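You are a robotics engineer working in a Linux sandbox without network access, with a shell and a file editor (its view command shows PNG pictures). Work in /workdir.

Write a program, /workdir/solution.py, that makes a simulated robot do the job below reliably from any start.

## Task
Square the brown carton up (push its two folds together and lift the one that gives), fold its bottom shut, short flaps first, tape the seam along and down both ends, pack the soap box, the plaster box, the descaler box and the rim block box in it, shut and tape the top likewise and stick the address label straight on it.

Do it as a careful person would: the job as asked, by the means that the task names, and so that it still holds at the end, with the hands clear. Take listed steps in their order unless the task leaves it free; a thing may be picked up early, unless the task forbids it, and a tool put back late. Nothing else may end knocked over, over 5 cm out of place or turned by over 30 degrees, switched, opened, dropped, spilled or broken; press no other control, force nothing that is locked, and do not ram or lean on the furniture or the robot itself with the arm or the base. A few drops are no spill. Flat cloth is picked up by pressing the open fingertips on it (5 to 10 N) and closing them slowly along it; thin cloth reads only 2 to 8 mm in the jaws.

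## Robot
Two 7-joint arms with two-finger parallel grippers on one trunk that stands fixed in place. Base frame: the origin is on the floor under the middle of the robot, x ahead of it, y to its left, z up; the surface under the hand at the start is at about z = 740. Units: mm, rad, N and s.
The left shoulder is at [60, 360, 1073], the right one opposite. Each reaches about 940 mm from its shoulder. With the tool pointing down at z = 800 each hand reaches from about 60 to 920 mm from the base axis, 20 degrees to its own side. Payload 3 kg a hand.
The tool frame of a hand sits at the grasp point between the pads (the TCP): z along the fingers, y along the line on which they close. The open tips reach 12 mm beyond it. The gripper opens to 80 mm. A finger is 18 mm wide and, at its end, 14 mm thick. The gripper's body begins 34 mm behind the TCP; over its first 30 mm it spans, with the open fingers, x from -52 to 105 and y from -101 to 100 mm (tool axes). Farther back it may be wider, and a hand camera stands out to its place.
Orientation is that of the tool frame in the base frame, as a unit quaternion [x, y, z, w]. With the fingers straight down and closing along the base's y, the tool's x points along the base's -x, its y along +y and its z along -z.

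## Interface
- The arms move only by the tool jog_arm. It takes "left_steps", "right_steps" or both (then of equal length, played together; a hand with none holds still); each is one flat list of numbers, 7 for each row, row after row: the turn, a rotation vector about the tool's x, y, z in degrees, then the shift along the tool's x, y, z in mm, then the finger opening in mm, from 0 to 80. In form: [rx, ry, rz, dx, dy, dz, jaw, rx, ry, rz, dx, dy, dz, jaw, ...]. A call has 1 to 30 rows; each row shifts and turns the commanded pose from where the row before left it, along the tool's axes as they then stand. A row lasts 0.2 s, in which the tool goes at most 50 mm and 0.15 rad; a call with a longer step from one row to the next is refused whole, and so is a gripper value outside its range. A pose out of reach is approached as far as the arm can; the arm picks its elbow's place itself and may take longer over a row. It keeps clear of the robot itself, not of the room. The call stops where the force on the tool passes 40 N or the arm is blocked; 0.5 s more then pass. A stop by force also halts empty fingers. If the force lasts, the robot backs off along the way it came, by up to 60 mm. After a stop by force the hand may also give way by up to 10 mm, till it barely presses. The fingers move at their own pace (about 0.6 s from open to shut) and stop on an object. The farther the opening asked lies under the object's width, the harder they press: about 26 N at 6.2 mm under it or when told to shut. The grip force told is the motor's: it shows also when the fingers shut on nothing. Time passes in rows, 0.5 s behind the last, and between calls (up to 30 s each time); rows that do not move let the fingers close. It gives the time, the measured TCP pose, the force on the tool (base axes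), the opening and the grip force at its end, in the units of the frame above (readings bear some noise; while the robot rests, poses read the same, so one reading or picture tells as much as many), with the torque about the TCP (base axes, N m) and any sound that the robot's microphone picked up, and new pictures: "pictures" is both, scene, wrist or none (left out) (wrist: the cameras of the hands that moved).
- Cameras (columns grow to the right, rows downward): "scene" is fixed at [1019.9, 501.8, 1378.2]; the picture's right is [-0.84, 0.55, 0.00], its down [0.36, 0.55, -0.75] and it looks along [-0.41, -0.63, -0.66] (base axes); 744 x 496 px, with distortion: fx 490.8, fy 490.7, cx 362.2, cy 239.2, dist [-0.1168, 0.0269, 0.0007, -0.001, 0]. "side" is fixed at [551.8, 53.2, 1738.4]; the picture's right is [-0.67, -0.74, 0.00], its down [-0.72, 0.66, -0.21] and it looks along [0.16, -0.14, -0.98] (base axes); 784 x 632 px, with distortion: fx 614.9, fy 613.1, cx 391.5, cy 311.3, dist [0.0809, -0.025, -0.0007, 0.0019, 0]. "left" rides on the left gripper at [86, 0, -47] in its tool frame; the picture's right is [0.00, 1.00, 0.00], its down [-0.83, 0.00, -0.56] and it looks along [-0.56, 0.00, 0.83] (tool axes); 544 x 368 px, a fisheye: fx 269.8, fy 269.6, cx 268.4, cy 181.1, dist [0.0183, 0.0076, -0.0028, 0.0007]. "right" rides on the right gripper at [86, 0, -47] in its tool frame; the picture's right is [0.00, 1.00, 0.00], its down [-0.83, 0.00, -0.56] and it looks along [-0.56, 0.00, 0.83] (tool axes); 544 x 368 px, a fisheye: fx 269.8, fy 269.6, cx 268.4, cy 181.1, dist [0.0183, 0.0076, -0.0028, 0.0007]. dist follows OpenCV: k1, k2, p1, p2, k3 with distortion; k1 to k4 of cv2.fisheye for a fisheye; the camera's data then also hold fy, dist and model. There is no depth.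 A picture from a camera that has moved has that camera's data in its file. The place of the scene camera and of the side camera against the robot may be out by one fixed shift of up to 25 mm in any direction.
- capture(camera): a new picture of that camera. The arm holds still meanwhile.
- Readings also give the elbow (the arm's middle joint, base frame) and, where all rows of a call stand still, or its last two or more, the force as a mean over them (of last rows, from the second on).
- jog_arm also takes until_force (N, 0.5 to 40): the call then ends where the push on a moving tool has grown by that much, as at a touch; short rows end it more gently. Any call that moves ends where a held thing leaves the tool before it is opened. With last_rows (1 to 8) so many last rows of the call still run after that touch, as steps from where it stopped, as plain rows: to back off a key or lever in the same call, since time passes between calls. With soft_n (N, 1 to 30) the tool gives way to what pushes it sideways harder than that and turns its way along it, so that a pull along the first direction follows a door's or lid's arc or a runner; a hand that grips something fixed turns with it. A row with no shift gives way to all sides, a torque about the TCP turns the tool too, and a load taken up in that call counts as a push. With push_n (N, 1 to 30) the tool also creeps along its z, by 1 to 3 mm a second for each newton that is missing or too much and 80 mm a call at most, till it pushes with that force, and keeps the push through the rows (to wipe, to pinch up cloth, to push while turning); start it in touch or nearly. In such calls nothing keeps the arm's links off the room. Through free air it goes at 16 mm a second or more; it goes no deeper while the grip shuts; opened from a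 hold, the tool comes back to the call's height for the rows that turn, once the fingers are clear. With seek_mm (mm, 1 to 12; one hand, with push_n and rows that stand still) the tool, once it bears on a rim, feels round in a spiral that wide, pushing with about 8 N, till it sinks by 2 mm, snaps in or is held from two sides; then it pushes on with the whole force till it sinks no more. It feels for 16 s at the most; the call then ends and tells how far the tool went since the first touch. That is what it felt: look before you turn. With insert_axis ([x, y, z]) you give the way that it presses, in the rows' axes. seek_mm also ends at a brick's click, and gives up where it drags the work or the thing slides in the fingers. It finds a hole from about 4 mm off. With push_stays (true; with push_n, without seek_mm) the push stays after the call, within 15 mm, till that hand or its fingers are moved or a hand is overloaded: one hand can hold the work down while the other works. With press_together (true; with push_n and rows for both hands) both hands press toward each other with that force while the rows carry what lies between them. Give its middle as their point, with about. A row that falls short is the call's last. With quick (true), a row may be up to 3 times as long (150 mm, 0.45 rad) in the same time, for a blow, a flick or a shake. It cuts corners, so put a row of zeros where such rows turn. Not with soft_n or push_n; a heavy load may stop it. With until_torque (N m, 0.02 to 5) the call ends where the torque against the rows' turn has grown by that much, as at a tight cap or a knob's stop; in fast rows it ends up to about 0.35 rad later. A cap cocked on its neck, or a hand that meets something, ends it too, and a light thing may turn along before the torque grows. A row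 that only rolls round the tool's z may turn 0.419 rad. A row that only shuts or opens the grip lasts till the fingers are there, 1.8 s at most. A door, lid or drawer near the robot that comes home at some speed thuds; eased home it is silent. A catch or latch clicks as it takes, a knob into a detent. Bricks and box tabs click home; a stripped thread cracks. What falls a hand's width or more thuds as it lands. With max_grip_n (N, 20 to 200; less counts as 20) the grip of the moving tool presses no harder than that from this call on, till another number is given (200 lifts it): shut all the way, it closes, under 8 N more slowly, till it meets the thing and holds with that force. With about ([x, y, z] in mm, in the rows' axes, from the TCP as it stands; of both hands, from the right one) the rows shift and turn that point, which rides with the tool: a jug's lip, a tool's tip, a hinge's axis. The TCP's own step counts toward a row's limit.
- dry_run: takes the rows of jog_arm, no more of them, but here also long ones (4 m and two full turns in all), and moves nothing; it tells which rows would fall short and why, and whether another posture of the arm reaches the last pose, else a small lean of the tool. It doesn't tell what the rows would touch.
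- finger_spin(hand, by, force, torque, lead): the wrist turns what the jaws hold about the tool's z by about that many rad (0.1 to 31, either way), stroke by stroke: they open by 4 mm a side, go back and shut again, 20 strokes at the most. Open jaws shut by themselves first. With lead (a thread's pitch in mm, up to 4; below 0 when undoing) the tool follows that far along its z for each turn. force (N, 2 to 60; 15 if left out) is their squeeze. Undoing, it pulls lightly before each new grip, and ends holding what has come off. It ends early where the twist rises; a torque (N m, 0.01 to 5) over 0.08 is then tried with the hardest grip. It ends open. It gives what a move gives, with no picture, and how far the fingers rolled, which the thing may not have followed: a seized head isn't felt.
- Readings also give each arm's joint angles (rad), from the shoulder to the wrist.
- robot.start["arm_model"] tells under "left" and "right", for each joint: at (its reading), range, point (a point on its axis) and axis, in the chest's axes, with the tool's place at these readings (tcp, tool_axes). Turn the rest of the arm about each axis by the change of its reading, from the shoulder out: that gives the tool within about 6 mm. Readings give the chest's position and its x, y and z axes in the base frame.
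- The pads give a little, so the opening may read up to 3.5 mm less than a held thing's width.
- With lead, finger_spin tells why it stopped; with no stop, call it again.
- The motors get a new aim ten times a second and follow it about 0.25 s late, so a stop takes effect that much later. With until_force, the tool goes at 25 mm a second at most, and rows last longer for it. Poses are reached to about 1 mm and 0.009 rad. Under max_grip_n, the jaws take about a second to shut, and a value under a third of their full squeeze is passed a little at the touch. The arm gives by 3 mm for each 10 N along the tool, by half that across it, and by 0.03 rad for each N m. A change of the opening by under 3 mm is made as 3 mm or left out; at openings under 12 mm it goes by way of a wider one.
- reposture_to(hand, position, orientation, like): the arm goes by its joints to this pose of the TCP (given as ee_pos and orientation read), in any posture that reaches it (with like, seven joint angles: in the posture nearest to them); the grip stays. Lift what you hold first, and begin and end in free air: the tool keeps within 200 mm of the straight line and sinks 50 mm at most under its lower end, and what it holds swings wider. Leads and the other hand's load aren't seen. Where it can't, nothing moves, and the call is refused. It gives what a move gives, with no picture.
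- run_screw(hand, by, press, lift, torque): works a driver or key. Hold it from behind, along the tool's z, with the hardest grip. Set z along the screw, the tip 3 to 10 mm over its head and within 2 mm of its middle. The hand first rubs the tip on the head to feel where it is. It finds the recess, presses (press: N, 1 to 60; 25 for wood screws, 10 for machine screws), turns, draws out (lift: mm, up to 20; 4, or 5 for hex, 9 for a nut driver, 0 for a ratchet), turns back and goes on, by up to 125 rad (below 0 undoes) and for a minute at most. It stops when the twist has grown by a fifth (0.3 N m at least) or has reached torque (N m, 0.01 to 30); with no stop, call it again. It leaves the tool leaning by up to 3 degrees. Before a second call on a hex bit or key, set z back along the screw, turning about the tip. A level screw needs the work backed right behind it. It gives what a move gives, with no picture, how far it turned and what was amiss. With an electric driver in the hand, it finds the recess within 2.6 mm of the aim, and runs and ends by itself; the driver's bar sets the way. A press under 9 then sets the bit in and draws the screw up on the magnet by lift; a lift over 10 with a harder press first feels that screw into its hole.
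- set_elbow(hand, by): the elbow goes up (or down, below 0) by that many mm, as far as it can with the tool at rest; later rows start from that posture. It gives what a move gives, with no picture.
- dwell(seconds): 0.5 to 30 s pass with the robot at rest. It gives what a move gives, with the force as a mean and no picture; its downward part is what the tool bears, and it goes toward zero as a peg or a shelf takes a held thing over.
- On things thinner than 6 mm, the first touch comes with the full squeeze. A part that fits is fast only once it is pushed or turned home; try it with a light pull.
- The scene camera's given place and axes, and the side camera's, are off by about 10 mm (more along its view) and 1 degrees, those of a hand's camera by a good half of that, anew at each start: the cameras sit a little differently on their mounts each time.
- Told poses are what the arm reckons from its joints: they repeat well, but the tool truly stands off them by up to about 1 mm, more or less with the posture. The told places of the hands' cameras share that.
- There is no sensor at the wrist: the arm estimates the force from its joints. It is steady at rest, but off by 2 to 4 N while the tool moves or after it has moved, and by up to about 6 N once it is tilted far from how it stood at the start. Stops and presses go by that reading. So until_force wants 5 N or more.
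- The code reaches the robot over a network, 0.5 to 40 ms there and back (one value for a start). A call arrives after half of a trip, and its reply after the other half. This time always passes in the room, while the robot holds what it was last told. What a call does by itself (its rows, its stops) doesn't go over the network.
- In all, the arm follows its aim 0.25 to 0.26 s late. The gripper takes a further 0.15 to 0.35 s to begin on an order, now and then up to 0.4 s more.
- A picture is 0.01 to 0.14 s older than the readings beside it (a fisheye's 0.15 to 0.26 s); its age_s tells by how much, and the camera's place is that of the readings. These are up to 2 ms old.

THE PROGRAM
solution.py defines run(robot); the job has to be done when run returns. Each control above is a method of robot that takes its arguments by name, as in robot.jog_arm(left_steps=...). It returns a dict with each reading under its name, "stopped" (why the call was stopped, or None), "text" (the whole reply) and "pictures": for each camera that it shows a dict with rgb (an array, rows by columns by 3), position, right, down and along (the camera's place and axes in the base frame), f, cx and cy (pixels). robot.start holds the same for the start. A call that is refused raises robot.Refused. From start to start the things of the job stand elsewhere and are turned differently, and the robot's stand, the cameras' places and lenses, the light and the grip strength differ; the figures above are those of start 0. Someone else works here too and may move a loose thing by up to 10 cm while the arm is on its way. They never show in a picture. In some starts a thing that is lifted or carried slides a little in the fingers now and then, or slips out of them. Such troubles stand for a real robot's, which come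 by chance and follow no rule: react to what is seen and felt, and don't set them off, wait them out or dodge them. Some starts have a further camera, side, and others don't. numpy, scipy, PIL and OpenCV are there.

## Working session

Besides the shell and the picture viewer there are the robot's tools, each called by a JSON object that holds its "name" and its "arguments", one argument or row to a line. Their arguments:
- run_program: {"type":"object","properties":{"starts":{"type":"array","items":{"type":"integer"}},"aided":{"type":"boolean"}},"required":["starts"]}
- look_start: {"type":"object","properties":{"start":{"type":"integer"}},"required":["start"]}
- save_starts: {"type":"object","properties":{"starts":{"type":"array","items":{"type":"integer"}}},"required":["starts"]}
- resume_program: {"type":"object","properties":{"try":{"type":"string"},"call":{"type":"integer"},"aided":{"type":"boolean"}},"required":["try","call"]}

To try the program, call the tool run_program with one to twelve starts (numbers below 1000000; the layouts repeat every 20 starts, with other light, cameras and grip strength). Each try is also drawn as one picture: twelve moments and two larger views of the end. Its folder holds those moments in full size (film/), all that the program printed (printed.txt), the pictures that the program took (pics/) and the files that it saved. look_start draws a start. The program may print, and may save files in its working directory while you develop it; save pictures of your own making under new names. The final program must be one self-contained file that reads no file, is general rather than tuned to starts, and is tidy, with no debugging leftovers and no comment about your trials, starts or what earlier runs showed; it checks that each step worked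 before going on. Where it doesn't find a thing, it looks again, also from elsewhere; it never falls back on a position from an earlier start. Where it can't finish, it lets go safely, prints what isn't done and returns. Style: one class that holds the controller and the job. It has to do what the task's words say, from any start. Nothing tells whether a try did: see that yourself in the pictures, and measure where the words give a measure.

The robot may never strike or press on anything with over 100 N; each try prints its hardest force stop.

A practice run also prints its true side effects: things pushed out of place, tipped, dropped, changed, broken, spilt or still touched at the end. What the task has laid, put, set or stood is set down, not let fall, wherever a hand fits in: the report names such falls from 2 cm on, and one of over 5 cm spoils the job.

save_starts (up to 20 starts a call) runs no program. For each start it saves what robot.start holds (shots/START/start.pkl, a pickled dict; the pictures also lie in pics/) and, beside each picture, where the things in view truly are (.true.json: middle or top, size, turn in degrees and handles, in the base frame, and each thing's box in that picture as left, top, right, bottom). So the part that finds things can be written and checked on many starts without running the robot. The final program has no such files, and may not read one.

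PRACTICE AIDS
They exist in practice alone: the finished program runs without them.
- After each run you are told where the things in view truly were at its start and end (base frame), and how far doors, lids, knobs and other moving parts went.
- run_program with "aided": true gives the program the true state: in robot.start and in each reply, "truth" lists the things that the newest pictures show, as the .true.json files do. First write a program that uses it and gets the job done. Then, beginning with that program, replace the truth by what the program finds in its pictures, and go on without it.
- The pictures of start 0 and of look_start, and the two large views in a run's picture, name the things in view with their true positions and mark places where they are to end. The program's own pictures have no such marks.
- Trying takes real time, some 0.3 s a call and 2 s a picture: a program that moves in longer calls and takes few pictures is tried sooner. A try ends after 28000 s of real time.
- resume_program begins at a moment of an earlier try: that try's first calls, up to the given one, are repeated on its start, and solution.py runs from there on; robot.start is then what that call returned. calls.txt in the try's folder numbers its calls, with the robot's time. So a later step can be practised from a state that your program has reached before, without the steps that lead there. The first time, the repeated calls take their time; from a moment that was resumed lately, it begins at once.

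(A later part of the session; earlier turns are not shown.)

```bash
cd /workdir && cat src/a_geom.py src/h_label.py src/z_run.py dev.py build.sh
```

```text
"""Erect, tape, pack and label a carton with two arms, seeing through the hand cameras.

Lengths are in mm and angles in degrees.  A pose is (position, rotation matrix, jaw opening).
"""
import math
import re
from contextlib import suppress
from functools import partial
from itertools import combinations, product
from types import SimpleNamespace

import cv2
import numpy as np
from scipy.ndimage import gaussian_filter1d
from scipy.optimize import least_squares
from scipy.spatial.transform import Rotation

X, Y, Z = np.eye(3)
HANDS = ('left', 'right')


def vec(*values):
    return np.array(values, float)


def sin(degrees):
    return math.sin(math.radians(degrees))


def cos(degrees):
    return math.cos(math.radians(degrees))


def norm(v):
    return float(np.linalg.norm(v))


def unit(v):
    return v / np.linalg.norm(v, axis=-1, keepdims=True)


def wrap(degrees, period=360):
    return (degrees + period / 2) % period - period / 2


def from_rotvec(v):
    return cv2.Rodrigues(np.asarray(v, float))[0]


def to_rotvec(matrix):
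    return Rotation.from_matrix(matrix).as_rotvec()


def rot(axis, degrees):
    return from_rotvec(unit(axis) * math.radians(degrees))


def frame(z, x):
    """The rotation with this z axis whose x axis is nearest to x."""
    z = unit(z)
    x = unit(x - z * (x @ z))
    return np.column_stack([x, np.cross(z, x), z])


def moved(pose, shift):
    return (pose[0] + shift, *pose[1:])


DOWN = frame(-Z, -X)


# ---------------------------------------------------------------- hand cameras

def project(view, points):
    """Pixels of points of the room in a fisheye view; those far off its axis land outside."""
    c = (points - view.origin) @ view.axes
    radius = np.hypot(c[..., 0], c[..., 1]) + 1e-9
    t = np.arctan2(radius, c[..., 2])
    t2, k = t * t, view.dist
    bent = np.where(t < 1.4, t * (1 + t2 * (k[0] + t2 * (k[1] + t2 * (k[2] + t2 * k[3])))), 9.0)
    return c[..., :2] * (bent / radius)[..., None] * view.focal + view.centre


def camera_rays(view, pixels):
    """Unit rays through pixels, in the camera's own axes."""
    xy = (pixels - view.centre) / view.focal
    bent = np.linalg.norm(xy, axis=-1, keepdims=True) + 1e-9
    t, k = bent, view.dist
    for _ in range(6):
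        t2 = t * t
        t = bent / (1 + t2 * (k[0] + t2 * (k[1] + t2 * (k[2] + t2 * k[3]))))
    return np.concatenate([xy / bent * np.sin(t), np.cos(t)], axis=-1)


def remount(view, mount):
    """Place a view by its told pose and the error of its camera's mount (turn, then shift)."""
    origin, axes = view.told
    view.origin = origin + axes @ mount[3:]
    view.axes = axes @ from_rotvec(np.radians(mount[:3]))


def make_view(picture, tool, mount):
    u, _, vt = np.linalg.svd(np.column_stack([picture['right'], picture['down'], picture['along']]))
    view = SimpleNamespace(
        told=(vec(*picture['position']), u @ vt), tool=tool, rgb=np.ascontiguousarray(picture['rgb']),
        focal=vec(picture['f'], picture['fy']), centre=vec(picture['cx'], picture['cy']), dist=picture['dist'])
    remount(view, mount)
    view.free = free_pixels(view)
    return view


def free_pixels(view):
    """Mask of the pixels that show neither the camera's own hand nor the rim of its lens."""
    height, width = view.rgb.shape[:2]
    grid = np.stack(np.meshgrid(np.arange(width), np.arange(height)), axis=-1)
    mask = (np.linalg.norm(grid - view.centre, axis=-1) < 1.08 * view.focal[0]).astype(np.uint8)
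    position, axes, jaw = view.tool
    half = jaw / 2
    parts = [((-35, 35), (-105, 105), (-60, -30))]
    for side in (-1, 1):
        parts.append(((-13, 13), (side * (half - 4), side * (half + 19)), (-14, 16)))
        parts.append(((-15, 15), (side * (half + 2), side * (half + 31)), (-40, -6)))
    for part in parts:
        corners = np.array(list(product(part[0], np.linspace(*part[1], 7), part[2])))
        pixels = np.clip(project(view, position + corners @ axes.T), -2000, 2000)
        if part is parts[0]:
            pixels = pixels[corners[:, 2] > -40]
            outline = np.vstack([pixels[7:], [[width * 2, height * 2], [-width, height * 2]]])
            cv2.fillPoly(mask, [outline.astype(np.int32)], 0)
        else:
            cv2.fillConvexPoly(mask, cv2.convexHull(pixels.astype(np.int32)), 0)
    mask[:2] = mask[-2:] = mask[:, :2] = mask[:, -2:] = 0
    return mask

    # ------------------------------------------------------------ the label

    def peel_label(self):
        """Pinch the label's free end from the front and peel it off its feeder."""
        def pose(forward, up, jaw):
            out = rot(Z, self.label[2]) @ X
            point = vec(*self.label[:2], self.table + FEEDER_HEIGHT + up) + (forward + 17 - LABEL[0] / 2) * out
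            return touching(point, frame(out - Z, np.cross(Z, out)), jaw)

        self.look_round('label')
        self.move([pose(-60, 160, 40), pose(-45, 30, 40)])
        self.trim('left')
        close, share = fit(level_model(LABEL, self.table + FEEDER_HEIGHT), self.label, (8, 8, 3), self.look('left'),
                           'white')
        if share < 0.5 or norm(close - self.label) > 6:
            raise RuntimeError('the label is no longer there')
        self.move([pose(-40, 0, 40), pose(0, 0, 40)], step=10, max_grip_n=200)
        self.move([pose(0, 0, 0)] * 2 + [pose(2, 6, 0), pose(3, 10, 0)] + [pose(3, 10, 0)] * 3)
        self.move([pose(4, 20, 0), pose(12, 45, 0), pose(28, 78, 0), pose(22, 115, 0)], step=5)
        self.move(pose(-60, 170, 0), step=15)
        if judge(level_model(LABEL, self.table + FEEDER_HEIGHT), close, self.look('left'), 'white')[1] > 0.4:
            raise RuntimeError('the label stays on its feeder')

    def lay_label(self):
        """Let the label's hanging end down on the left flap, lay the rest after it and press it on."""
        def pose(x, z, tilt, jaw=0):
            axes = frame(cos(tilt) * along - sin(tilt) * Z, left)
            point = centre + x * along + 44 * left + (3 + z) * Z + min(jaw, 4) * (sin(tilt) * along + cos(tilt) * Z)
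            return touching(point, axes, jaw)

        def finger(x, up):
            return pressing(centre + x * along + 44 * left + (3 + up) * Z, rot(left, -25) @ frame(-Z, left))

        centre, along, left = self.place()
        self.move([pose(-10, 150, 45), pose(0, 110, 45)], step=15)
        self.trim('left')
        self.move([pose(*point) for point in ((0, 95, 45), (-2, 80, 45), (-8, 70, 45), (-18, 55, 48), (-28, 35, 52),
                                              (-33, 19, 60))], step=4)
        self.move([pose(-33, 19, 60, 14)] * 4)
        self.move([pose(x, z, 60, 14) for x, z in ((-50, 20), (-70, 22), (-90, 50))], step=4)
        self.move([finger(-40, 90)])
        found, share = fit(level_model(LABEL, self.rim + 3), (*(centre + 20 * along + 44 * left)[:2], self.carton[2]),
                           (25, 25, 8), self.look('left'), 'white')
        if share < 0.4:
            raise RuntimeError('the label does not lie on the carton')
        middle = (vec(*found[:2], 0) - centre) @ along
        for x in (38, 0, -38):
            self.move(finger(middle + x, 15), step=15)
            self.move([finger(middle + x, -4)] * 4, step=4)
            self.note('dab', self.force('left'))
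            self.move(finger(middle + x, 25), step=10)
        self.move([finger(middle, 90)])
        self.move((None, None, 80))
        found, share = fit(level_model(LABEL, self.rim + 3), found, (10, 10, 5), self.look('left'), 'white')
        self.rest('left')
        if share < 0.7 or abs(found[2] - self.carton[2]) > 5:
            raise RuntimeError('the label is not flat and straight')

    # ------------------------------------------------------------ the job

    def withdraw(self):
        """Back both hands off what they touch, put back what they hold, and bring them to rest."""
        ups = {}
        for hand in HANDS:
            position, axes, _ = self.pose(hand)
            self.aim[hand] = position, axes, self.aim[hand][2]
            if hand == 'left' or not self.holds(hand):
                stretched = self.reply[hand + '_joint angles'][3] < 0.9
                inward = 40 * stretched * unit(vec(*(SHOULDER[hand] - position[:2]), 0))
                back = position - 20 * axes[:, 2] + inward
                ups[hand] = (vec(*(back + inward)[:2], max(back[2], self.table + 300, (self.rim or 0) + 120)),)
                with suppress(RuntimeError):
                    self.move(**{hand: [(back,), ups[hand]]}, step=15)
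        self.move(**ups, step=15)
        if self.holds('left'):
            self.move([moved(self.taken_from[:2], height * Z) for height in (220, 20)], step=25)
            self.move(self.taken_from[:2], step=4, until_force=10)
            self.wait('left', 4, self.taken_from[2])
            self.move(moved(self.taken_from, 220 * Z))
        if self.holds('right'):
            self.return_gun()
        self.rest(*HANDS)

    def attempt(self, step, tries):
        """Try a step until it works, and tell whether it did."""
        for tried in range(tries):
            try:
                if tried:
                    self.withdraw()
                if tried and self.carton is not None:
                    self.review()
                step()
                return True
            except (RuntimeError, self.robot.Refused) as trouble:
                print('Trouble:', trouble)
                self.note('TROUBLE', str(trouble))
        with suppress(RuntimeError, self.robot.Refused):
            self.withdraw()
        return False

    def steps(self):
        """What is to be done, how, and how often that may be tried."""
        def closing(end):
            return [('fold the short %s flaps' % end, self.fold_short_flaps, 3),
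                    ('fold the long %s flaps' % end, self.fold_long_flaps, 3), ('tape the ' + end, self.tape, 6)]

        return [('look over the table', self.survey, 2), ('square the carton up', self.square_up, 4),
                *closing('bottom'), ('turn the carton over', self.turn_over, 2),
                *[('pack the ' + name, partial(self.pack_on_pile if i else self.pack_at_end, name), 6)
                  for i, name in enumerate(BOXES)],
                ('slide the carton out', self.slide_out, 3), *closing('top'),
                ('peel the label', self.peel_label, 3), ('stick the label on', self.lay_label, 1),
                ('put the tape gun back', self.tidy_gun, 3)]

    def run(self):
        steps = self.steps()
        while steps and self.attempt(*steps[0][1:]):
            steps.pop(0)
        print('Not done: ' + ', '.join(name for name, *_ in steps) if steps else 'The job is done.')


def run(robot):
    CartonJob(robot).run()


# ======================= development harness (not part of the final file)
import sys, pickle, traceback
from PIL import Image, ImageDraw
LOG = open('log.txt', 'w'); TRUTH = {}; NOW = {'n': 0, 'k': 0}
def log(*a): print(*a, file=LOG, flush=True)
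def fm(v, n=0): return ','.join(f'{x:.{n}f}' for x in np.ravel(v))
def caller():
    f = sys._getframe(2)
    while f.f_code.co_name in ('play', 'move', 'move_both', '<genexpr>', '<listcomp>', 'wait', 'look', 'call', 'fit'): f = f.f_back
    return f'{f.f_code.co_name}:{f.f_lineno}'
def truth_line():
    T = {n: t for n, (t, k) in TRUTH.items() if k >= NOW['n'] - 1}
    k = lambda n: n[0].replace('b', 'k') + {'wall': 'W', 'bottom': 'B', 'top': 'T'}[n.split()[1]]
    s = ' '.join(sorted((f"{k(n)}{a['now']:.0f}" for n, a in T.items() if 'now' in a), key=lambda x: x[1] + x[0]))
    if 'carton' in T:
        c = T['carton']; s += f" fw={fm(c['centre'])}/{c['yaw']:.0f}/{c['tilt']}"
        if 'back wall' in T: s += ' c=' + fm((vec(*c['centre']) + T['back wall']['centre'])[:2] / 2, 1)
    return s
class Proxy:
    def __init__(s, robot): s.r = robot; s.start = robot.start; s.Refused = robot.Refused; s.job = None
    def __getattr__(s, name):
        def call(**k):
            r = getattr(s.r, name)(**k); NOW['n'] += 1
            if k.get('pictures') and DEV.get('side') and s.start.get('truth') is not None:
                r['truth'] = (r.get('truth') or []) + (s.r.capture(camera='side' if 'side' in s.start['pictures'] else 'scene').get('truth') or []); NOW['n'] += 1
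            for t in r.get('truth') or []: TRUTH[t['name'].replace('brown carton ', '').replace('brown ', '')] = (t, NOW['n'])
            if 'clock' not in r or 'left_ee_pos' not in r: return r
            t = f"[{NOW['n']}] {r['clock']:.0f}s {caller()}" + (' STOP:' + r['stopped'][:110] if r['stopped'] else '')
            for h in HANDS:
                if h + '_steps' in k or k.get('hand') == h:
                    t += f" |{h[0]} {fm(r[h + '_ee_pos'])} F{fm(r[h + '_ft_force'])} w{r[h + '_gripper_width']:.0f} q{fm(r[h + '_joint angles'], 1)}"
            extra = [l for l in r['text'].split('\n') if l and not l.startswith(('clock', 'left_', 'right_', 'left joints', 'right joints', 'chest', 'truth', 'stops so far', 'stopped'))]
            log(t + (' ! ' + ' | '.join(extra)[:200] if extra else '') + ' TR ' + truth_line())
            return r
        return call
real_fit = fit
def fit(model, guess, span, views, colour, scan=()):
    p, q = real_fit(model, guess, span, views, colour, scan); NOW['k'] += 1
    if not caller().startswith(('review', 'find_gun')): log(f"  FIT{NOW['k']} {caller()} {colour} {fm(p, 1)} q{q:.2f} from {fm(guess)}", *[f"{n}={fm(t['centre'])}/{t['yaw']}" for n, (t, k) in TRUTH.items() if k >= NOW['n'] - 1 and n in {'blue': ['descaler box'], 'green': ['plaster box'], 'yellow': ['rim block box'], 'purple': ['soap box'], 'red or orange': ['red tape gun'], 'white': ['address label']}.get(colour, [])], 'TR ' + truth_line() if colour == 'brown' else '')
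    for i, v in enumerate(views[-3:] if sys._getframe(1).f_code.co_name not in ('review', '<listcomp>', 'find_gun') else []):
        im = Image.fromarray(v.rgb); d = ImageDraw.Draw(im); _, px, n, sd = visible_edges(model(p), v)
        for a, s in zip(px, sd): d.point(tuple(a + .5), fill=(255, 0, 0) if s else (0, 255, 255))
        im.save(f"fit{NOW['k']:03d}_{i}.png")
    pickle.dump((guess, span, colour, [{k: x for k, x in vars(v).items() if k not in ('colours', 'edges', 'tints')} | {'ground': (log_colours(v) - v.colours)[0, 0]} for v in views]), open(f"fit{NOW['k']:03d}.pkl", 'wb'))
    return p, q
CartonJob.note = lambda s, *a: log('  NOTE', *[x if isinstance(x, str) else fm(x, 1) for x in a])
def gun_truth(job):
    if not DEV.get("side"): return
    for t in job.robot.r.capture(camera='scene').get('truth') or []:
        if t['name'] == 'red tape gun':
            p, R, _ = job.pose('right'); c, h = R.T @ (vec(*t['centre']) - p), R.T @ (vec(*t['handles'][0]) - p)
            log('  NOTE gun in tool: centre', fm(c, 1), 'handle', fm(h, 1), 'pitch', fm(math.degrees(math.atan2(c[2] - h[2], h[0] - c[0])), 1), 'yaw', t['yaw'], 'tilt', t['tilt'])
    NOW['n'] += 1
def run(robot):
    job = CartonJob(Proxy(robot)); states = {}; first = 0
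    if 'state' in DEV:
        first, NOW['n'], state = pickle.loads(DEV['state']); vars(job).update(state); job.reply = robot.start
    for i, (name, step, tries) in list(enumerate(job.steps()))[first:DEV.get('end', 99)]:
        log('==', i, name)
        try:
            if not job.attempt(step, min(tries, DEV.get('tries', 9))): raise RuntimeError('gave up')
        except Exception as e:
            log('FAILED', traceback.format_exc()[-700:] if not isinstance(e, RuntimeError) else e)
            break
        states[i + 1] = (i + 1, NOW['n'], pickle.loads(pickle.dumps({k: v for k, v in vars(job).items() if k not in ('robot', 'reply')})))
        pickle.dump(states, open('states.pkl', 'wb')); log('== done; resume step', i + 1, 'at call', NOW['n'])
    if 'after' in globals(): after(job)
    job.robot.capture(camera='scene')
#!/bin/bash
# build.sh final | build.sh [end=N] [from=TRY_startS:STEP] [side=1] [extra=file]
cd /workdir; cat src/*.py > solution.py
[ "$1" = final ] && sed -i -E "/self\.note\(|gun_truth\(/d" solution.py
[ "$1" = final ] || python3 - "$@" <<'EOP'
import sys,pickle
D=dict(a.split('=') for a in sys.argv[1:]); out={k:int(v) for k,v in D.items() if k in('end','side','tries')}
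if 'from' in D:
    t,s=D['from'].split(':'); st=pickle.load(open(f'runs/{t}/states.pkl','rb'))[int(s)]; out['state']=pickle.dumps(st); print('resume',t,'call',st[1])
open('solution.py','a').write(open('dev.py').read()+f'\nDEV={out!r}\n'+(open(D['extra']).read() if 'extra' in D else ''))
EOP
python3 -c "import ast;ast.parse(open('solution.py').read())"
```

```bash
cd /workdir && cat k1.py; cat st.sh sm.sh; ls runs | tail -30; ls runs/095_start203 runs/095_start209
```

```text
import pickle, numpy as np, cv2, math
src=''.join(open(f'/workdir/src/{f}.py').read() for f in ('a_geom','b_vision','c_motion','d_square','e_flaps','f_tape','g_pack','h_label','z_run'))
exec(src); V=vec; exec(open('/workdir/kin.py').read())
np.set_printoptions(precision=2, suppress=True, linewidth=160)
S8=pickle.load(open('/workdir/shots/8/start.pkl','rb')); ARM={h:Arm(S8['arm_model'][h]) for h in HANDS}
def job(x,y,h,rim):
    j=CartonJob.__new__(CartonJob); j.table=740; j.rim=rim; j.carton=vec(x,y,h,90,90,90,90,90); j.gun_hold=GUN_HAND.T @ -GUN_GRASP, GUN_HAND.T; return j
def manifold(A,p,R,q0,n=60,step=0.08):
    q,e=A.ik(p,R,q0,100,margin=-0.6); out=[q]
    for sgn in (1,-1):
        q=out[0] if sgn==1 else first; first=q.copy(); last=None
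        for k in range(n):
            c,S,P,Ax=A.fk(q); J=np.vstack([np.cross(Ax,c-P).T/300,Ax.T]); nv=np.linalg.svd(J)[2][-1]
            if last is None: nv*=sgn*np.sign(nv[0])
            elif nv@last<0: nv=-nv
            last=nv; q,e=A.ik(p,R,q+step*nv,10,margin=-0.6)
            if e>1: break
            out.append(q) if sgn==1 else out.insert(0,q)
    return np.array(out)
def track(h,q,poses,step=25,turn=8):
    A=ARM[h]; q=np.array(q,float); Q=[]; worst=0; c,S=A.fk(q)[:2]
    for w in poses:
        p,R=w[:2]; rv=to_rotvec(S.T@R); n=max(1,int(np.ceil(max(norm(p-c)/step,np.degrees(norm(rv))/turn))))
        for k in range(1,n+1):
            q,e=A.ik(c+(p-c)*k/n,S@from_rotvec(rv*k/n),q,15); worst=max(worst,e)
        c,S=p,R; Q.append(q)
    return np.array(Q),worst
def home(h): return ARM[h].ik(HOME[h]+740*Z,DOWN,POSTURE[h],100)[0]
#!/bin/bash
# st.sh TRY_startS FROMSTEP TOSTEP [regex]: compact log of steps
awk "/^== $2 /{p=1} /^== $(($3+1)) /{p=0} p" /workdir/runs/$1/log.txt | grep -E "${4:-.}" | grep -vE "${X:-zzzz}" | sed -E 's/ q-?[0-9.]+,[-0-9.,]+//g; s/ [fklr]W(8[789]|9[0123])\b//g; s/ [fklr]T-?[0-3]\b//g; s/\.0\b//g; s/ fw=[-0-9,]+\/([-0-9]+)\/(8[89]|9[012])\b/ h\1/; s/ from [-0-9,]+//; s/ brown//; s/stopped in //; s/the force on the tool //; s/; the commanded pose[^|]*//; s/ TR\b//; s/^\[([0-9]+)\] [0-9]+s/\1/; s/:[0-9]{3,4} / /' | cut -c1-${W:-170}
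#!/bin/bash
# sm.sh TRY : one-screen summary (troubles, stops, last step)
for d in /workdir/runs/$1*; do echo "## $(basename $d): $(grep -E '^== [0-9]' $d/log.txt | tail -1) $(grep -c '^FAILED' $d/log.txt | sed 's/^0$/OK/;s/^1$/FAILED/')"; awk '/^== [0-9]/{s=$2} /TROUBLE|Error|STOP:|out of reach|thud|crack/{ if ($0 !~ /feel_top.*changed by as much/) print "  s" s, $0}' $d/log.txt | sed -E 's/ q-?[0-9.]+,[-0-9.,]+//g; s/ TR .*//; s/\(the readings are from after.*\|([lr] )/|\1/; s/stopped in //; s/the force on the tool //; s/ +NOTE//' | cut -c1-${W:-170} | head -${N:-8}; done
087_start8
088_start8
089_start8
090_start8
091_start100
091_start101
091_start102
091_start103
091_start104
091_start106
091_start107
091_start108
092_start103
093_start103
094_start103
095_start200
095_start201
095_start202
095_start203
095_start204
095_start205
095_start206
095_start207
095_start208
095_start209
096_start200
096_start201
096_start203
096_start206
096_start209
runs/095_start203:
calls.txt
film
film.png
pics
printed.txt
solution.py

runs/095_start209:
calls.txt
film
film.png
pics
printed.txt
solution.py
```

```bash
cd /workdir && awk '/^== 9 /{p=1} /^== 10 /{p=0} p' runs/096_start201/log.txt | sed -E 's/ TR .*//' | cut -c1-330 | head -40; echo; awk '/^== 9 /{p=1} /^== 10 /{p=0} p' runs/096_start203/log.txt | sed -E 's/ TR .*//' | cut -c1-260 | head -50
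```

```text
== 9 pack the soap box
[255] 540s put_in:1402 |r 560,-400,1040 F-0,-0,-0 w80 q-0.3,-0.1,0.2,2.3,0.0,1.0,-0.9
[256] 543s look_round:1278 |l 699,110,1001 F0,-0,-0 w80 q0.3,0.6,0.1,1.4,0.0,1.2,0.4
[257] 544s look_round:1279 |l 700,110,1001 F1,1,-0 w80 q0.3,0.6,0.1,1.4,0.0,1.2,0.4
[258] 546s look_round:1278 |l 690,210,1001 F1,-1,-1 w80 q0.2,0.4,0.1,1.7,-0.1,1.2,-0.3
[259] 546s look_round:1279 |l 690,210,1001 F1,0,-1 w80 q0.2,0.4,0.1,1.7,-0.1,1.2,-0.3
  FIT75 find_level:1264 purple 795.4,10.4,69.6 q0.39 from 796,12,66 soap box=816,4,755/-110.0 
  FIT76 find_level:1264 purple 784.7,13.4,71.1 q0.19 from 780,20,78 soap box=816,4,755/-110.0 
  FIT77 find_level:1264 purple 766.3,7.0,160.4 q0.13 from 764,8,156 soap box=816,4,755/-110.0 
  FIT78 find_level:1264 white 916.6,104.4,167.1 q0.95 from 920,104,168 address label=916,106,815/-103.0 
[260] 549s look_round:1278 |l 600,100,1002 F3,-0,-2 w80 q0.3,0.5,0.1,1.6,0.1,1.5,0.4
[261] 550s look_round:1279 |l 600,100,1001 F3,-1,-1 w80 q0.3,0.5,0.1,1.6,0.1,1.5,0.4
[262] 552s look_round:1278 |l 740,21,1002 F0,0,-1 w80 q0.4,0.9,0.0,0.8,0.1,1.5,0.9
[263] 554s look_round:1279 |l 740,21,1002 F0,0,-0 w80 q0.4,0.9,0.0,0.8,0.1,1.5,0.9
  FIT79 find_level:1264 purple 816.6,2.8,70.3 q0.92 from 816,4,72 soap box=816,4,755/-110.0 
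  FIT80 find_level:1264 white 917.0,105.1,167.0 q0.92 from 920,104,168 address label=916,106,815/-103.0 
  NOTE room soap box -51.7
[264] 560s stroke:622 |l 830,2,853 F-1,1,0 w0 q0.5,1.1,-0.0,1.0,-0.3,0.6,-0.9
[265] 562s stroke:624 STOP:stopped in row 8 (left hand): the arm was blocked (forearm on something outside); the commanded pose is now th |l 834,-3,841 F-0,2,-0 w0 q0.5,1.1,-0.0,1.0,-0.3,0.6,-0.9 ! the left forearm leant on something, up to 46 N | hardest press of base, trunk or arm so far: 45 N
  NOTE TROUBLE the fingers meet something on their way down
[266] 566s withdraw:1534 |l 824,-3,1040 F-1,1,-2 w0 q0.5,0.8,0.0,1.0,-0.3,0.9,-1.0 ! the left forearm leant on something, up to 5 N | hardest press of base, trunk or arm so far: 45 N
[267] 567s withdraw:1534 |r 560,-400,1060 F1,-0,-2 w80 q-0.3,-0.1,0.2,2.2,0.0,1.0,-0.9 ! hardest press of base, trunk or arm so far: 45 N
[268] 567s withdraw:1535 |l 824,-3,1040 F-1,-0,-1 w0 q0.5,0.8,0.0,1.0,-0.3,0.9,-1.0 |r 560,-400,1060 F1,-0,-2 w80 q-0.3,-0.1,0.2,2.2,0.0,1.0,-0.9 ! hardest press of base, trunk or arm so far: 45 N
[269] 570s rest:634 |l 598,90,1058 F1,-0,-0 w80 q0.6,0.2,-0.1,1.9,0.0,1.1,0.5 |r 600,-420,1060 F0,-1,-1 w80 q-0.3,-0.0,0.2,2.1,-0.0,1.0,-0.1 ! hardest press of base, trunk or arm so far: 45 N
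[270] 572s review:842 |l 560,0,1042 F2,-1,-1 w80 q0.6,0.2,0.0,1.8,-0.0,1.1,-0.2 |r 561,-330,1042 F0,-1,-1 w80 q-0.2,-0.1,0.3,2.3,0.0,1.0,-0.7 ! hardest press of base, trunk or arm so far: 45 N
[271] 573s review:843 |l 560,0,1042 F1,-1,-1 w80 q0.6,0.2,0.0,1.8,-0.0,1.1,-0.2 |r 560,-330,1042 F0,-1,-1 w80 q-0.2,-0.1,0.3,2.3,0.0,1.0,-0.7 ! hardest press of base, trunk or arm so far: 45 N
  FIT86 locate:835 brown 641.3,-120.7,-21.8,91.3,-0.1,-0.0,10.7,0.2 q0.87 from 641,-121,-22,91,0,-0,11,0
[272] 579s rest:634 |l 600,90,1060 F1,0,-1 w80 q0.6,0.2,-0.1,1.9,0.0,1.1,0.5 |r 600,-420,1060 F0,-1,-1 w80 q-0.3,0.0,0.2,2.1,0.0,1.0,-0.1 ! hardest press of base, trunk or arm so far: 45 N
[273] 581s put_in:1402 |r 560,-400,1039 F1,0,-0 w80 q-0.2,-0.1,0.2,2.3,0.0,1.0,-0.9 ! hardest press of base, trunk or arm so far: 45 N
[274] 582s look_round:1278 |l 701,110,1001 F1,-0,-1 w80 q0.5,0.6,-0.2,1.4,0.1,1.3,0.3 ! hardest press of base, trunk or arm so far: 45 N
[275] 583s look_round:1279 |l 700,110,1000 F1,1,-1 w80 q0.5,0.6,-0.2,1.4,0.1,1.2,0.3 ! hardest press of base, trunk or arm so far: 45 N
[276] 585s look_round:1278 |l 690,210,1001 F0,-0,-1 w80 q0.3,0.4,-0.1,1.7,0.0,1.2,-0.4 ! hardest press of base, trunk or arm so far: 45 N
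[277] 585s look_round:1279 |l 690,210,1001 F-0,-0,-0 w80 q0.3,0.4,-0.1,1.6,0.0,1.2,-0.4 ! hardest press of base, trunk or arm so far: 45 N
  FIT87 find_level:1264 purple 795.3,10.4,70.0 q0.37 from 796,12,66 soap box=816,4,755/-110.0 
  FIT88 find_level:1264 purple 788.4,12.1,70.1 q0.26 from 784,20,66 soap box=816,4,755/-110.0 
  FIT89 find_level:1264 purple 766.0,7.2,160.4 q0.13 from 764,8,156 soap box=816,4,755/-110.0 
  FIT90 find_level:1264 white 916.3,104.7,167.1 q0.95 from 920,104,168 address label=916,106,815/-103.0 
[278] 588s look_round:1278 |l 600,100,1000 F3,1,-1 w80 q0.5,0.5,-0.1,1.5,0.2,1.5,0.3 ! hardest press of base, trunk or arm so far: 45 N
[279] 589s look_round:1279 |l 600,100,1001 F2,0,-0 w80 q0.5,0.5,-0.1,1.5,0.2,1.5,0.3 ! hardest press of base, trunk or arm so far: 45 N
[280] 591s look_round:1278 |l 740,20,1002 F0,-1,-1 w80 q0.5,0.9,-0.1,0.8,0.3,1.5,0.9 ! hardest press of base, trunk or arm so far: 45 N

== 9 pack the soap box
[255] 549s put_in:1402 |r 560,-400,1040 F1,2,0 w80 q-0.2,-0.1,0.2,2.3,0.0,1.0,-0.9
[256] 553s look_round:1278 |l 700,109,1000 F1,1,-0 w80 q0.5,0.6,-0.2,1.4,0.1,1.2,0.3
[257] 554s look_round:1279 |l 700,109,1000 F1,1,-0 w80 q0.5,0.6,-0.2,1.4,0.1,1.2,0.3
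[258] 555s look_round:1278 |l 690,209,1000 F1,0,-1 w80 q0.4,0.4,-0.1,1.7,0.0,1.2,-0.4
[259] 556s look_round:1279 |l 689,209,1000 F2,2,1 w80 q0.4,0.4,-0.1,1.7,0.0,1.2,-0.4
  FIT67 find_level:1264 purple 784.7,3.0,111.3 q0.83 from 784,4,108 soap box=785,3,755/-68.0 
  FIT68 find_level:1264 white 892.9,100.9,1.8 q0.94 from 896,100,0 address label=895,99,815/-88.0 
  NOTE room soap box -22.9
[260] 560s stroke:622 |l 799,-1,851 F-1,1,-0 w0 q0.4,1.1,0.0,1.0,-0.2,0.8,-1.0
[261] 563s stroke:624 |l 800,-2,797 F1,0,0 w0 q0.4,1.2,0.0,1.0,-0.2,0.8,-1.0 ! the left forearm leant on something, up to 13 N
[262] 565s stroke:626 STOP:stopped in row 6 (left hand): the force on the tool changed by as much as was asked; the commanded pose now li |l 798,-1,785 F1,1,3 w0 q0.4,1.2,0.0,1.0,-0.2,0.8,-1.0 ! the left forearm leant on something, up to 13 N
[263] 570s stroke:628 |l 726,59,785 F2,-1,3 w0 q0.4,0.9,0.0,1.6,-0.3,0.4,-0.9
[264] 572s stroke:629 |l 726,60,1003 F1,-0,-1 w0 q0.4,0.5,0.1,1.6,-0.2,0.8,-1.0
[265] 575s look_round:1278 |l 700,110,1000 F1,2,-0 w80 q0.4,0.6,-0.1,1.4,0.1,1.2,0.3
[266] 575s look_round:1279 |l 700,110,1000 F-0,2,-1 w80 q0.4,0.6,-0.1,1.4,0.1,1.2,0.3
[267] 577s look_round:1278 |l 690,209,999 F0,2,-1 w80 q0.3,0.4,-0.1,1.7,-0.0,1.2,-0.4
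[268] 578s look_round:1279 |l 690,210,1000 F1,2,-1 w80 q0.3,0.4,-0.1,1.7,-0.0,1.2,-0.4
  FIT69 find_level:1264 purple 711.6,63.9,111.3 q0.87 from 712,64,108 soap box=711,63,755/-69.0 
  FIT70 find_level:1264 white 892.8,100.6,2.0 q0.94 from 896,100,0 address label=895,99,815/-88.0 
  NOTE room soap box 16.5
[269] 581s take_box:1352 |l 713,63,830 F1,1,1 w74 q0.4,0.8,0.1,1.5,0.0,0.8,-0.8
[270] 582s take_box:1354 |l 712,63,829 F1,0,0 w74 q0.4,0.8,0.1,1.5,0.0,0.8,-0.8
  FIT71 take_box:1354 purple 711.8,62.9,111.1 q0.93 from 712,64,111 soap box=711,63,755/-69.0 
[271] 583s take_box:1358 |l 711,63,794 F0,1,-0 w74 q0.4,0.9,0.1,1.5,-0.0,0.7,-0.8
[272] 585s take_box:1359 |l 712,63,764 F-1,0,2 w74 q0.4,0.9,0.1,1.5,-0.0,0.7,-0.8
[273] 587s shut:605 |l 712,63,764 F-1,1,1 w58 q0.4,0.9,0.1,1.5,-0.0,0.7,-0.8
[274] 588s shut:606 |l 712,63,764 F-1,1,1 w54 q0.4,0.9,0.1,1.5,-0.0,0.7,-0.8
[275] 591s take_box:1364 |l 712,63,980 F2,2,-2 w54 q0.3,0.6,0.1,1.5,-0.0,1.0,-0.8
[276] 594s put_in:1411 |l 634,-157,986 F-0,2,-1 w54 q0.6,0.8,0.2,1.1,-0.1,1.2,-1.1
[277] 594s put_in:1412 |r 560,-400,1039 F1,2,0 w80 q-0.2,-0.1,0.2,2.3,0.0,1.0,-0.9
  FIT72 locate:835 brown 637.2,-148.5,-21.1,95.2,-3.7,-2.6,5.2,-0.4 q0.59 from 643,-132,-20,93,-3,-0,0,-1
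[278] 597s put_in:1413 |l 628,-174,890 F-0,0,0 w54 q0.6,1.0,0.2,1.1,-0.1,1.1,-1.1
[279] 598s lower:1392 |l 630,-176,873 F-4,-1,30 w54 q0.7,1.0,0.2,1.0,-0.2,1.1,-1.1
[280] 600s lower:1393 STOP:stopped in row 5 (left hand): the force on the tool passed its limit at 41 N (the readings are from after the  |l 632,-174,868 F2,1,-1 w54 q0.7,1.0,0.2,1.0,-0.2,1.1,-1.1
  NOTE TROUBLE the hand does not go down to the place of the soap box
[281] 603s withdraw:1534 |l 630,-177,1041 F-1,0,-3 w54 q0.7,1.0,0.2,0.7,-0.2,1.5,-1.1
[282] 604s withdraw:1534 |r 560,-400,1059 F1,1,-1 w80 q-0.2,-0.1,0.2,2.2,0.0,1.0,-0.9
[283] 605s withdraw:1535 |l 630,-177,1041 F-1,0,-2 w54 q0.7,1.0,0.2,0.7,-0.2,1.5,-1.1 |r 560,-400,1059 F1,1,-1 w80 q-0.2,-0.1,0.2,2.2,0.0,1.0,-0.9
[284] 609s withdraw:1537 |l 710,60,786 F-0,1,-2 w54 q0.4,0.9,0.1,1.5,-0.0,0.7,-0.8
[285] 611s withdraw:1538 |l 710,60,765 F1,1,-1 w54 q0.4,0.9,0.1,1.5,0.0,0.7,-0.8
[286] 612s withdraw:1539 |l 710,60,766 F1,2,-1 w74 q0.4,0.9,0.1,1.5,0.0,0.7,-0.8
[287] 614s withdraw:1540 |l 711,60,986 F0,2,1 w74 q0.3,0.6,0.1,1.5,0.0,1.0,-0.8
[288] 617s rest:634 |l 599,87,1061 F1,3,-0 w80 q0.5,0.2,-0.0,1.9,0.0,1.1,0.5 |r 600,-420,1059 F-0,2,0 w80 q-0.3,0.0,0.2,2.1,0.0,1.0,-0.1
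[289] 618s review:842 |l 559,-1,1042 F1,1,1 w80 q0.5,0.2,0.1,1.8,-0.0,1.1,-0.1 |r 560,-330,1042 F2,-1,-0 w80 q-0.2,-0.1,0.2,2.3,0.0,1.0,-0.8
[290] 619s review:843 |l 559,-0,1042 F2,1,0 w80 q0.5,0.2,0.1,1.8,-0.0,1.1,-0.1 |r 560,-330,1042 F2,-1,-0 w80 q-0.2,-0.1,0.2,2.3,0.0,1.0,-0.7
  FIT78 locate:835 brown 635.0,-158.4,-14.0,92.0,1.8,-0.5,1.5,0.0 q0.85 from 635,-158,-14,92,0,-1,2,0
[291] 626s rest:634 |l 600,89,1060 F1,1,-1 w80 q0.5,0.2,-0.0,1.9,0.0,1.1,0.5 |r 600,-420,1060 F1,3,-2 w80 q-0.3,-0.0,0.1,2.1,0.0,1.0,-0.1
[292] 629s see_inside:1375 |l 628,-185,974 F-1,2,0 w80 q0.6,0.9,0.2,0.9,-0.1,1.3,-1.0 |r 560,-400,1040 F1,2,0 w80 q-0.2,-0.1,0.1,2.3,0.0,1.0,-0.9
[293] 630s see_inside:1376 |l 628,-185,974 F-0,2,0 w80 q0.6,0.9,0.2,0.9,-0.1,1.3,-1.0 |r 560,-400,1040 F1,2,1 w80 q-0.2,-0.1,0.1,2.3,0.0,1.0,-0.9
```

```bash
cd /workdir && cat runs/095_start203/printed.txt; cat kin.py; sed -n 1,110p src/b_vision.py
```

```text
Trouble: the fingers meet something on their way down
Trouble: the fingers meet something on their way down
Trouble: the fingers meet something on their way down
Trouble: the fingers meet something on their way down
Trouble: the fingers meet something on their way down
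Trouble: the fingers meet something on their way down
Not done: pack the soap box, slide the carton out, fold the short top flaps, fold the long top flaps, tape the top, peel the label, stick the label on, put the tape gun back
SHOULDER = {'left': V(60, 360, 1073), 'right': V(60, -360, 1073)}
class Arm:
    def __init__(s, m, chest=V(0, 0, 1073)):
        s.at = np.array(m['at']); s.lo, s.hi = np.array(m['range']).T
        s.pt = np.array(m['point']) + chest; s.ax = np.array([unit(a) for a in m['axis']])
        s.tcp = np.array(m['tcp']) + chest
        u, _, vt = np.linalg.svd(np.array(m['tool_axes']).T); s.R0 = u @ vt
        s.K = np.array([np.cross(np.eye(3), a) for a in s.ax]); s.K2 = s.K @ s.K
    def fk(s, q):
        d = np.asarray(q) - s.at
        Rs = np.eye(3) + np.sin(d)[:, None, None] * s.K + (1 - np.cos(d))[:, None, None] * s.K2
        R = np.eye(3); t = np.zeros(3); P = np.empty((7, 3)); A = np.empty((7, 3))
        for i in range(7):
            P[i] = R @ s.pt[i] + t; A[i] = R @ s.ax[i]
            R = R @ Rs[i]; t = P[i] - R @ s.pt[i]
        return R @ s.tcp + t, R @ s.R0, P, A
    def ik(s, p, R, q, it=60, rest=None, gain=0.1, margin=0.03):
        q = np.array(q, float)
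        for k in range(it):
            c, S, P, A = s.fk(q)
            e = np.r_[(p - c) / 300, cv2.Rodrigues(R @ S.T)[0].ravel()]
            J = np.vstack([np.cross(A, c - P).T / 300, A.T])
            n = np.linalg.norm(e)
            if n < 1e-4 and (rest is None or k > 25): break
            if n > 0.3: e *= 0.3 / n
            Ji = J.T @ np.linalg.inv(J @ J.T + 1e-3 * np.eye(6))
            dq = Ji @ e
            if rest is not None and k <= 20:
                nv = np.linalg.svd(J)[2][-1]; dq += nv * (nv @ (gain * rest(q)))
            q = np.clip(q + dq, s.lo + margin, s.hi - margin)
        c, S, P, A = s.fk(q)
        return q, np.linalg.norm(p - c) + 300 * np.linalg.norm(cv2.Rodrigues(R @ S.T)[0])
    def margin(s, q): return float(np.min(np.minimum(q - s.lo, s.hi - q)))


def features(view):
    grey = cv2.cvtColor(view.rgb, cv2.COLOR_RGB2GRAY)
    found, codes = cv2.SIFT_create(contrastThreshold=0.01, edgeThreshold=8).detectAndCompute(grey, view.free)
    rays = camera_rays(view, np.array([point.pt for point in found]) - 0.25)
    return rays, np.sqrt(codes / codes.sum(axis=1, keepdims=True))


def matched_rays(views):
    """For each pair of views, the rays to the details that both of them show."""
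    found = [features(view) for view in views]
    pairs = []
    for i, j in combinations(range(len(views)), 2):
        (rays_i, codes_i), (rays_j, codes_j) = found[i], found[j]
        planes = unit(np.cross(rays_i @ views[i].axes.T, views[j].origin - views[i].origin))
        likeness = np.where(np.abs(planes @ views[j].axes @ rays_j.T) < 0.08, codes_i @ codes_j.T, 0)
        best = np.argsort(-likeness, axis=1)[:, :2]
        rows = np.arange(len(best))
        apart = np.sqrt(np.maximum(2 - 2 * likeness[rows[:, None], best], 0))
        sure = (apart[:, 0] < np.minimum(0.5, 0.75 * apart[:, 1])) & (likeness.argmax(axis=0)[best[:, 0]] == rows)
        pairs.append((views[i], views[j], rays_i[sure], rays_j[best[sure, 0]]))
    return pairs


def find_mount(views):
    """The mount error that makes the views of one camera agree, and how many details then do."""
    pairs = matched_rays(views)

    def misfit(mount):
        for view in views:
            remount(view, mount)
        errors = []
        for first, second, rays_1, rays_2 in pairs:
            rays_1, rays_2 = rays_1 @ first.axes.T, rays_2 @ second.axes.T
            base = second.origin - first.origin
            plane_1, plane_2 = np.cross(rays_1, base), np.cross(rays_2, base)
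            scale = first.focal[0] / np.sqrt((plane_1 ** 2 + plane_2 ** 2).sum(axis=1))
            errors.append(scale * (plane_1 * rays_2).sum(axis=1))
        return np.concatenate(errors + [mount[:3], mount[3:] / 15])

    mount = np.zeros(6)
    for pixels in (4, 1.5, 0.5):
        mount = least_squares(misfit, mount, loss='cauchy', f_scale=pixels, x_scale=[1, 1, 1, 6, 6, 6]).x
    return mount, int((np.abs(misfit(mount)) < 1).sum())


# ---------------------------------------------------------------- colours and edges

# Hues as log(red / green) and log(blue / green) against the table's, and how far off they may be.
HUES = {'brown': (0.38, -0.49, 24), 'red': (1.0, -0.2, 22), 'purple': (0.6, 0.21, 26), 'green': (-0.29, -0.44, 35),
        'blue': (-0.25, 0.29, 35), 'yellow': (0.27, -0.95, 15), 'red or orange': (0.65, -0.5, 55)}


def ramp(value, none, full):
    return np.clip((value - none) / (full - none), 0, 1)


def lookup(image, pixels):
    """Values of an image at pixels of any shape, zero outside it."""
    flat = pixels.reshape(-1, pixels.shape[-2], 2).astype(np.float32)
    return cv2.remap(image, flat, None, cv2.INTER_LINEAR).reshape(pixels.shape[:-1] + image.shape[2:])


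def log_colours(view):
    """Two hue channels and the brightness."""
    red, green, blue = cv2.split(np.log(cv2.GaussianBlur(view.rgb.astype(np.float32), (0, 0), 0.7) + 8))
    return cv2.merge([red - green, blue - green, (red + green + blue) / 3])


def table_colour(views, table):
    """The commonest colour in the table's plane."""
    grid = np.stack(np.meshgrid(np.arange(580, 1000, 10), np.arange(-650, 400, 10), [table]), axis=-1)[:, :, 0]
    pixels = [project(view, grid) for view in views]
    colours = np.vstack([lookup(log_colours(view), at)[lookup(view.free, at) > 0] for view, at in zip(views, pixels)])
    counts, us, vs = np.histogram2d(colours[:, 0], colours[:, 1], bins=100, range=((-1, 1), (-1, 1)))
    i, j = np.unravel_index(cv2.GaussianBlur(counts, (0, 0), 1).argmax(), counts.shape)
    return np.median(colours[np.hypot(colours[:, 0] - us[i], colours[:, 1] - vs[j]) < 0.08], axis=0)


def develop(view, ground):
    """Add the colours against the table's, and the edges (by twice their angle), to a view."""
    view.colours = log_colours(view) - np.float32(ground)
    weighted = view.colours * np.float32([1.5, 1.5, 1])
    gx, gy = cv2.Sobel(weighted, -1, 1, 0, scale=1 / 8), cv2.Sobel(weighted, -1, 0, 1, scale=1 / 8)
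    xx, xy, yy = (gx * gx).sum(axis=2), (gx * gy).sum(axis=2), (gy * gy).sum(axis=2)
    strongest = cv2.dilate(xx + yy, np.ones((5, 5), np.uint8)) + 0.025 ** 2
    view.edges = cv2.merge([(xx - yy) / strongest, 2 * xy / strongest]) * view.free[..., None]
    view.tints = {}


def tint(view, colour):
    """How surely each pixel has this colour, from 0 to 1."""
    if colour not in view.tints:
        u, v, light = cv2.split(view.colours)
        if colour == 'white':
            sure = ramp(light, -0.15, 0.2) * ramp(np.hypot(u - 0.15, v + 0.12), 0.17, 0.1)
        else:
            u0, v0, spread = HUES[colour]
            along = (u * u0 + v * v0) / (u0 * u0 + v0 * v0)
            off = np.abs(np.degrees(np.arctan2(u * v0 - v * u0, u * u0 + v * v0)))
            sure = ramp(along, 0.58 if colour == 'brown' else 0.4, 0.8) * ramp(off, spread, 0.6 * spread)
        view.tints[colour] = sure.astype(np.float32)
    return view.tints[colour]


def seen_share(views, images, points):
    """For each point the mean of the images over the views that show it, and the number of these."""
    total, count = 0, 0
    for view, image in zip(views, images):
```

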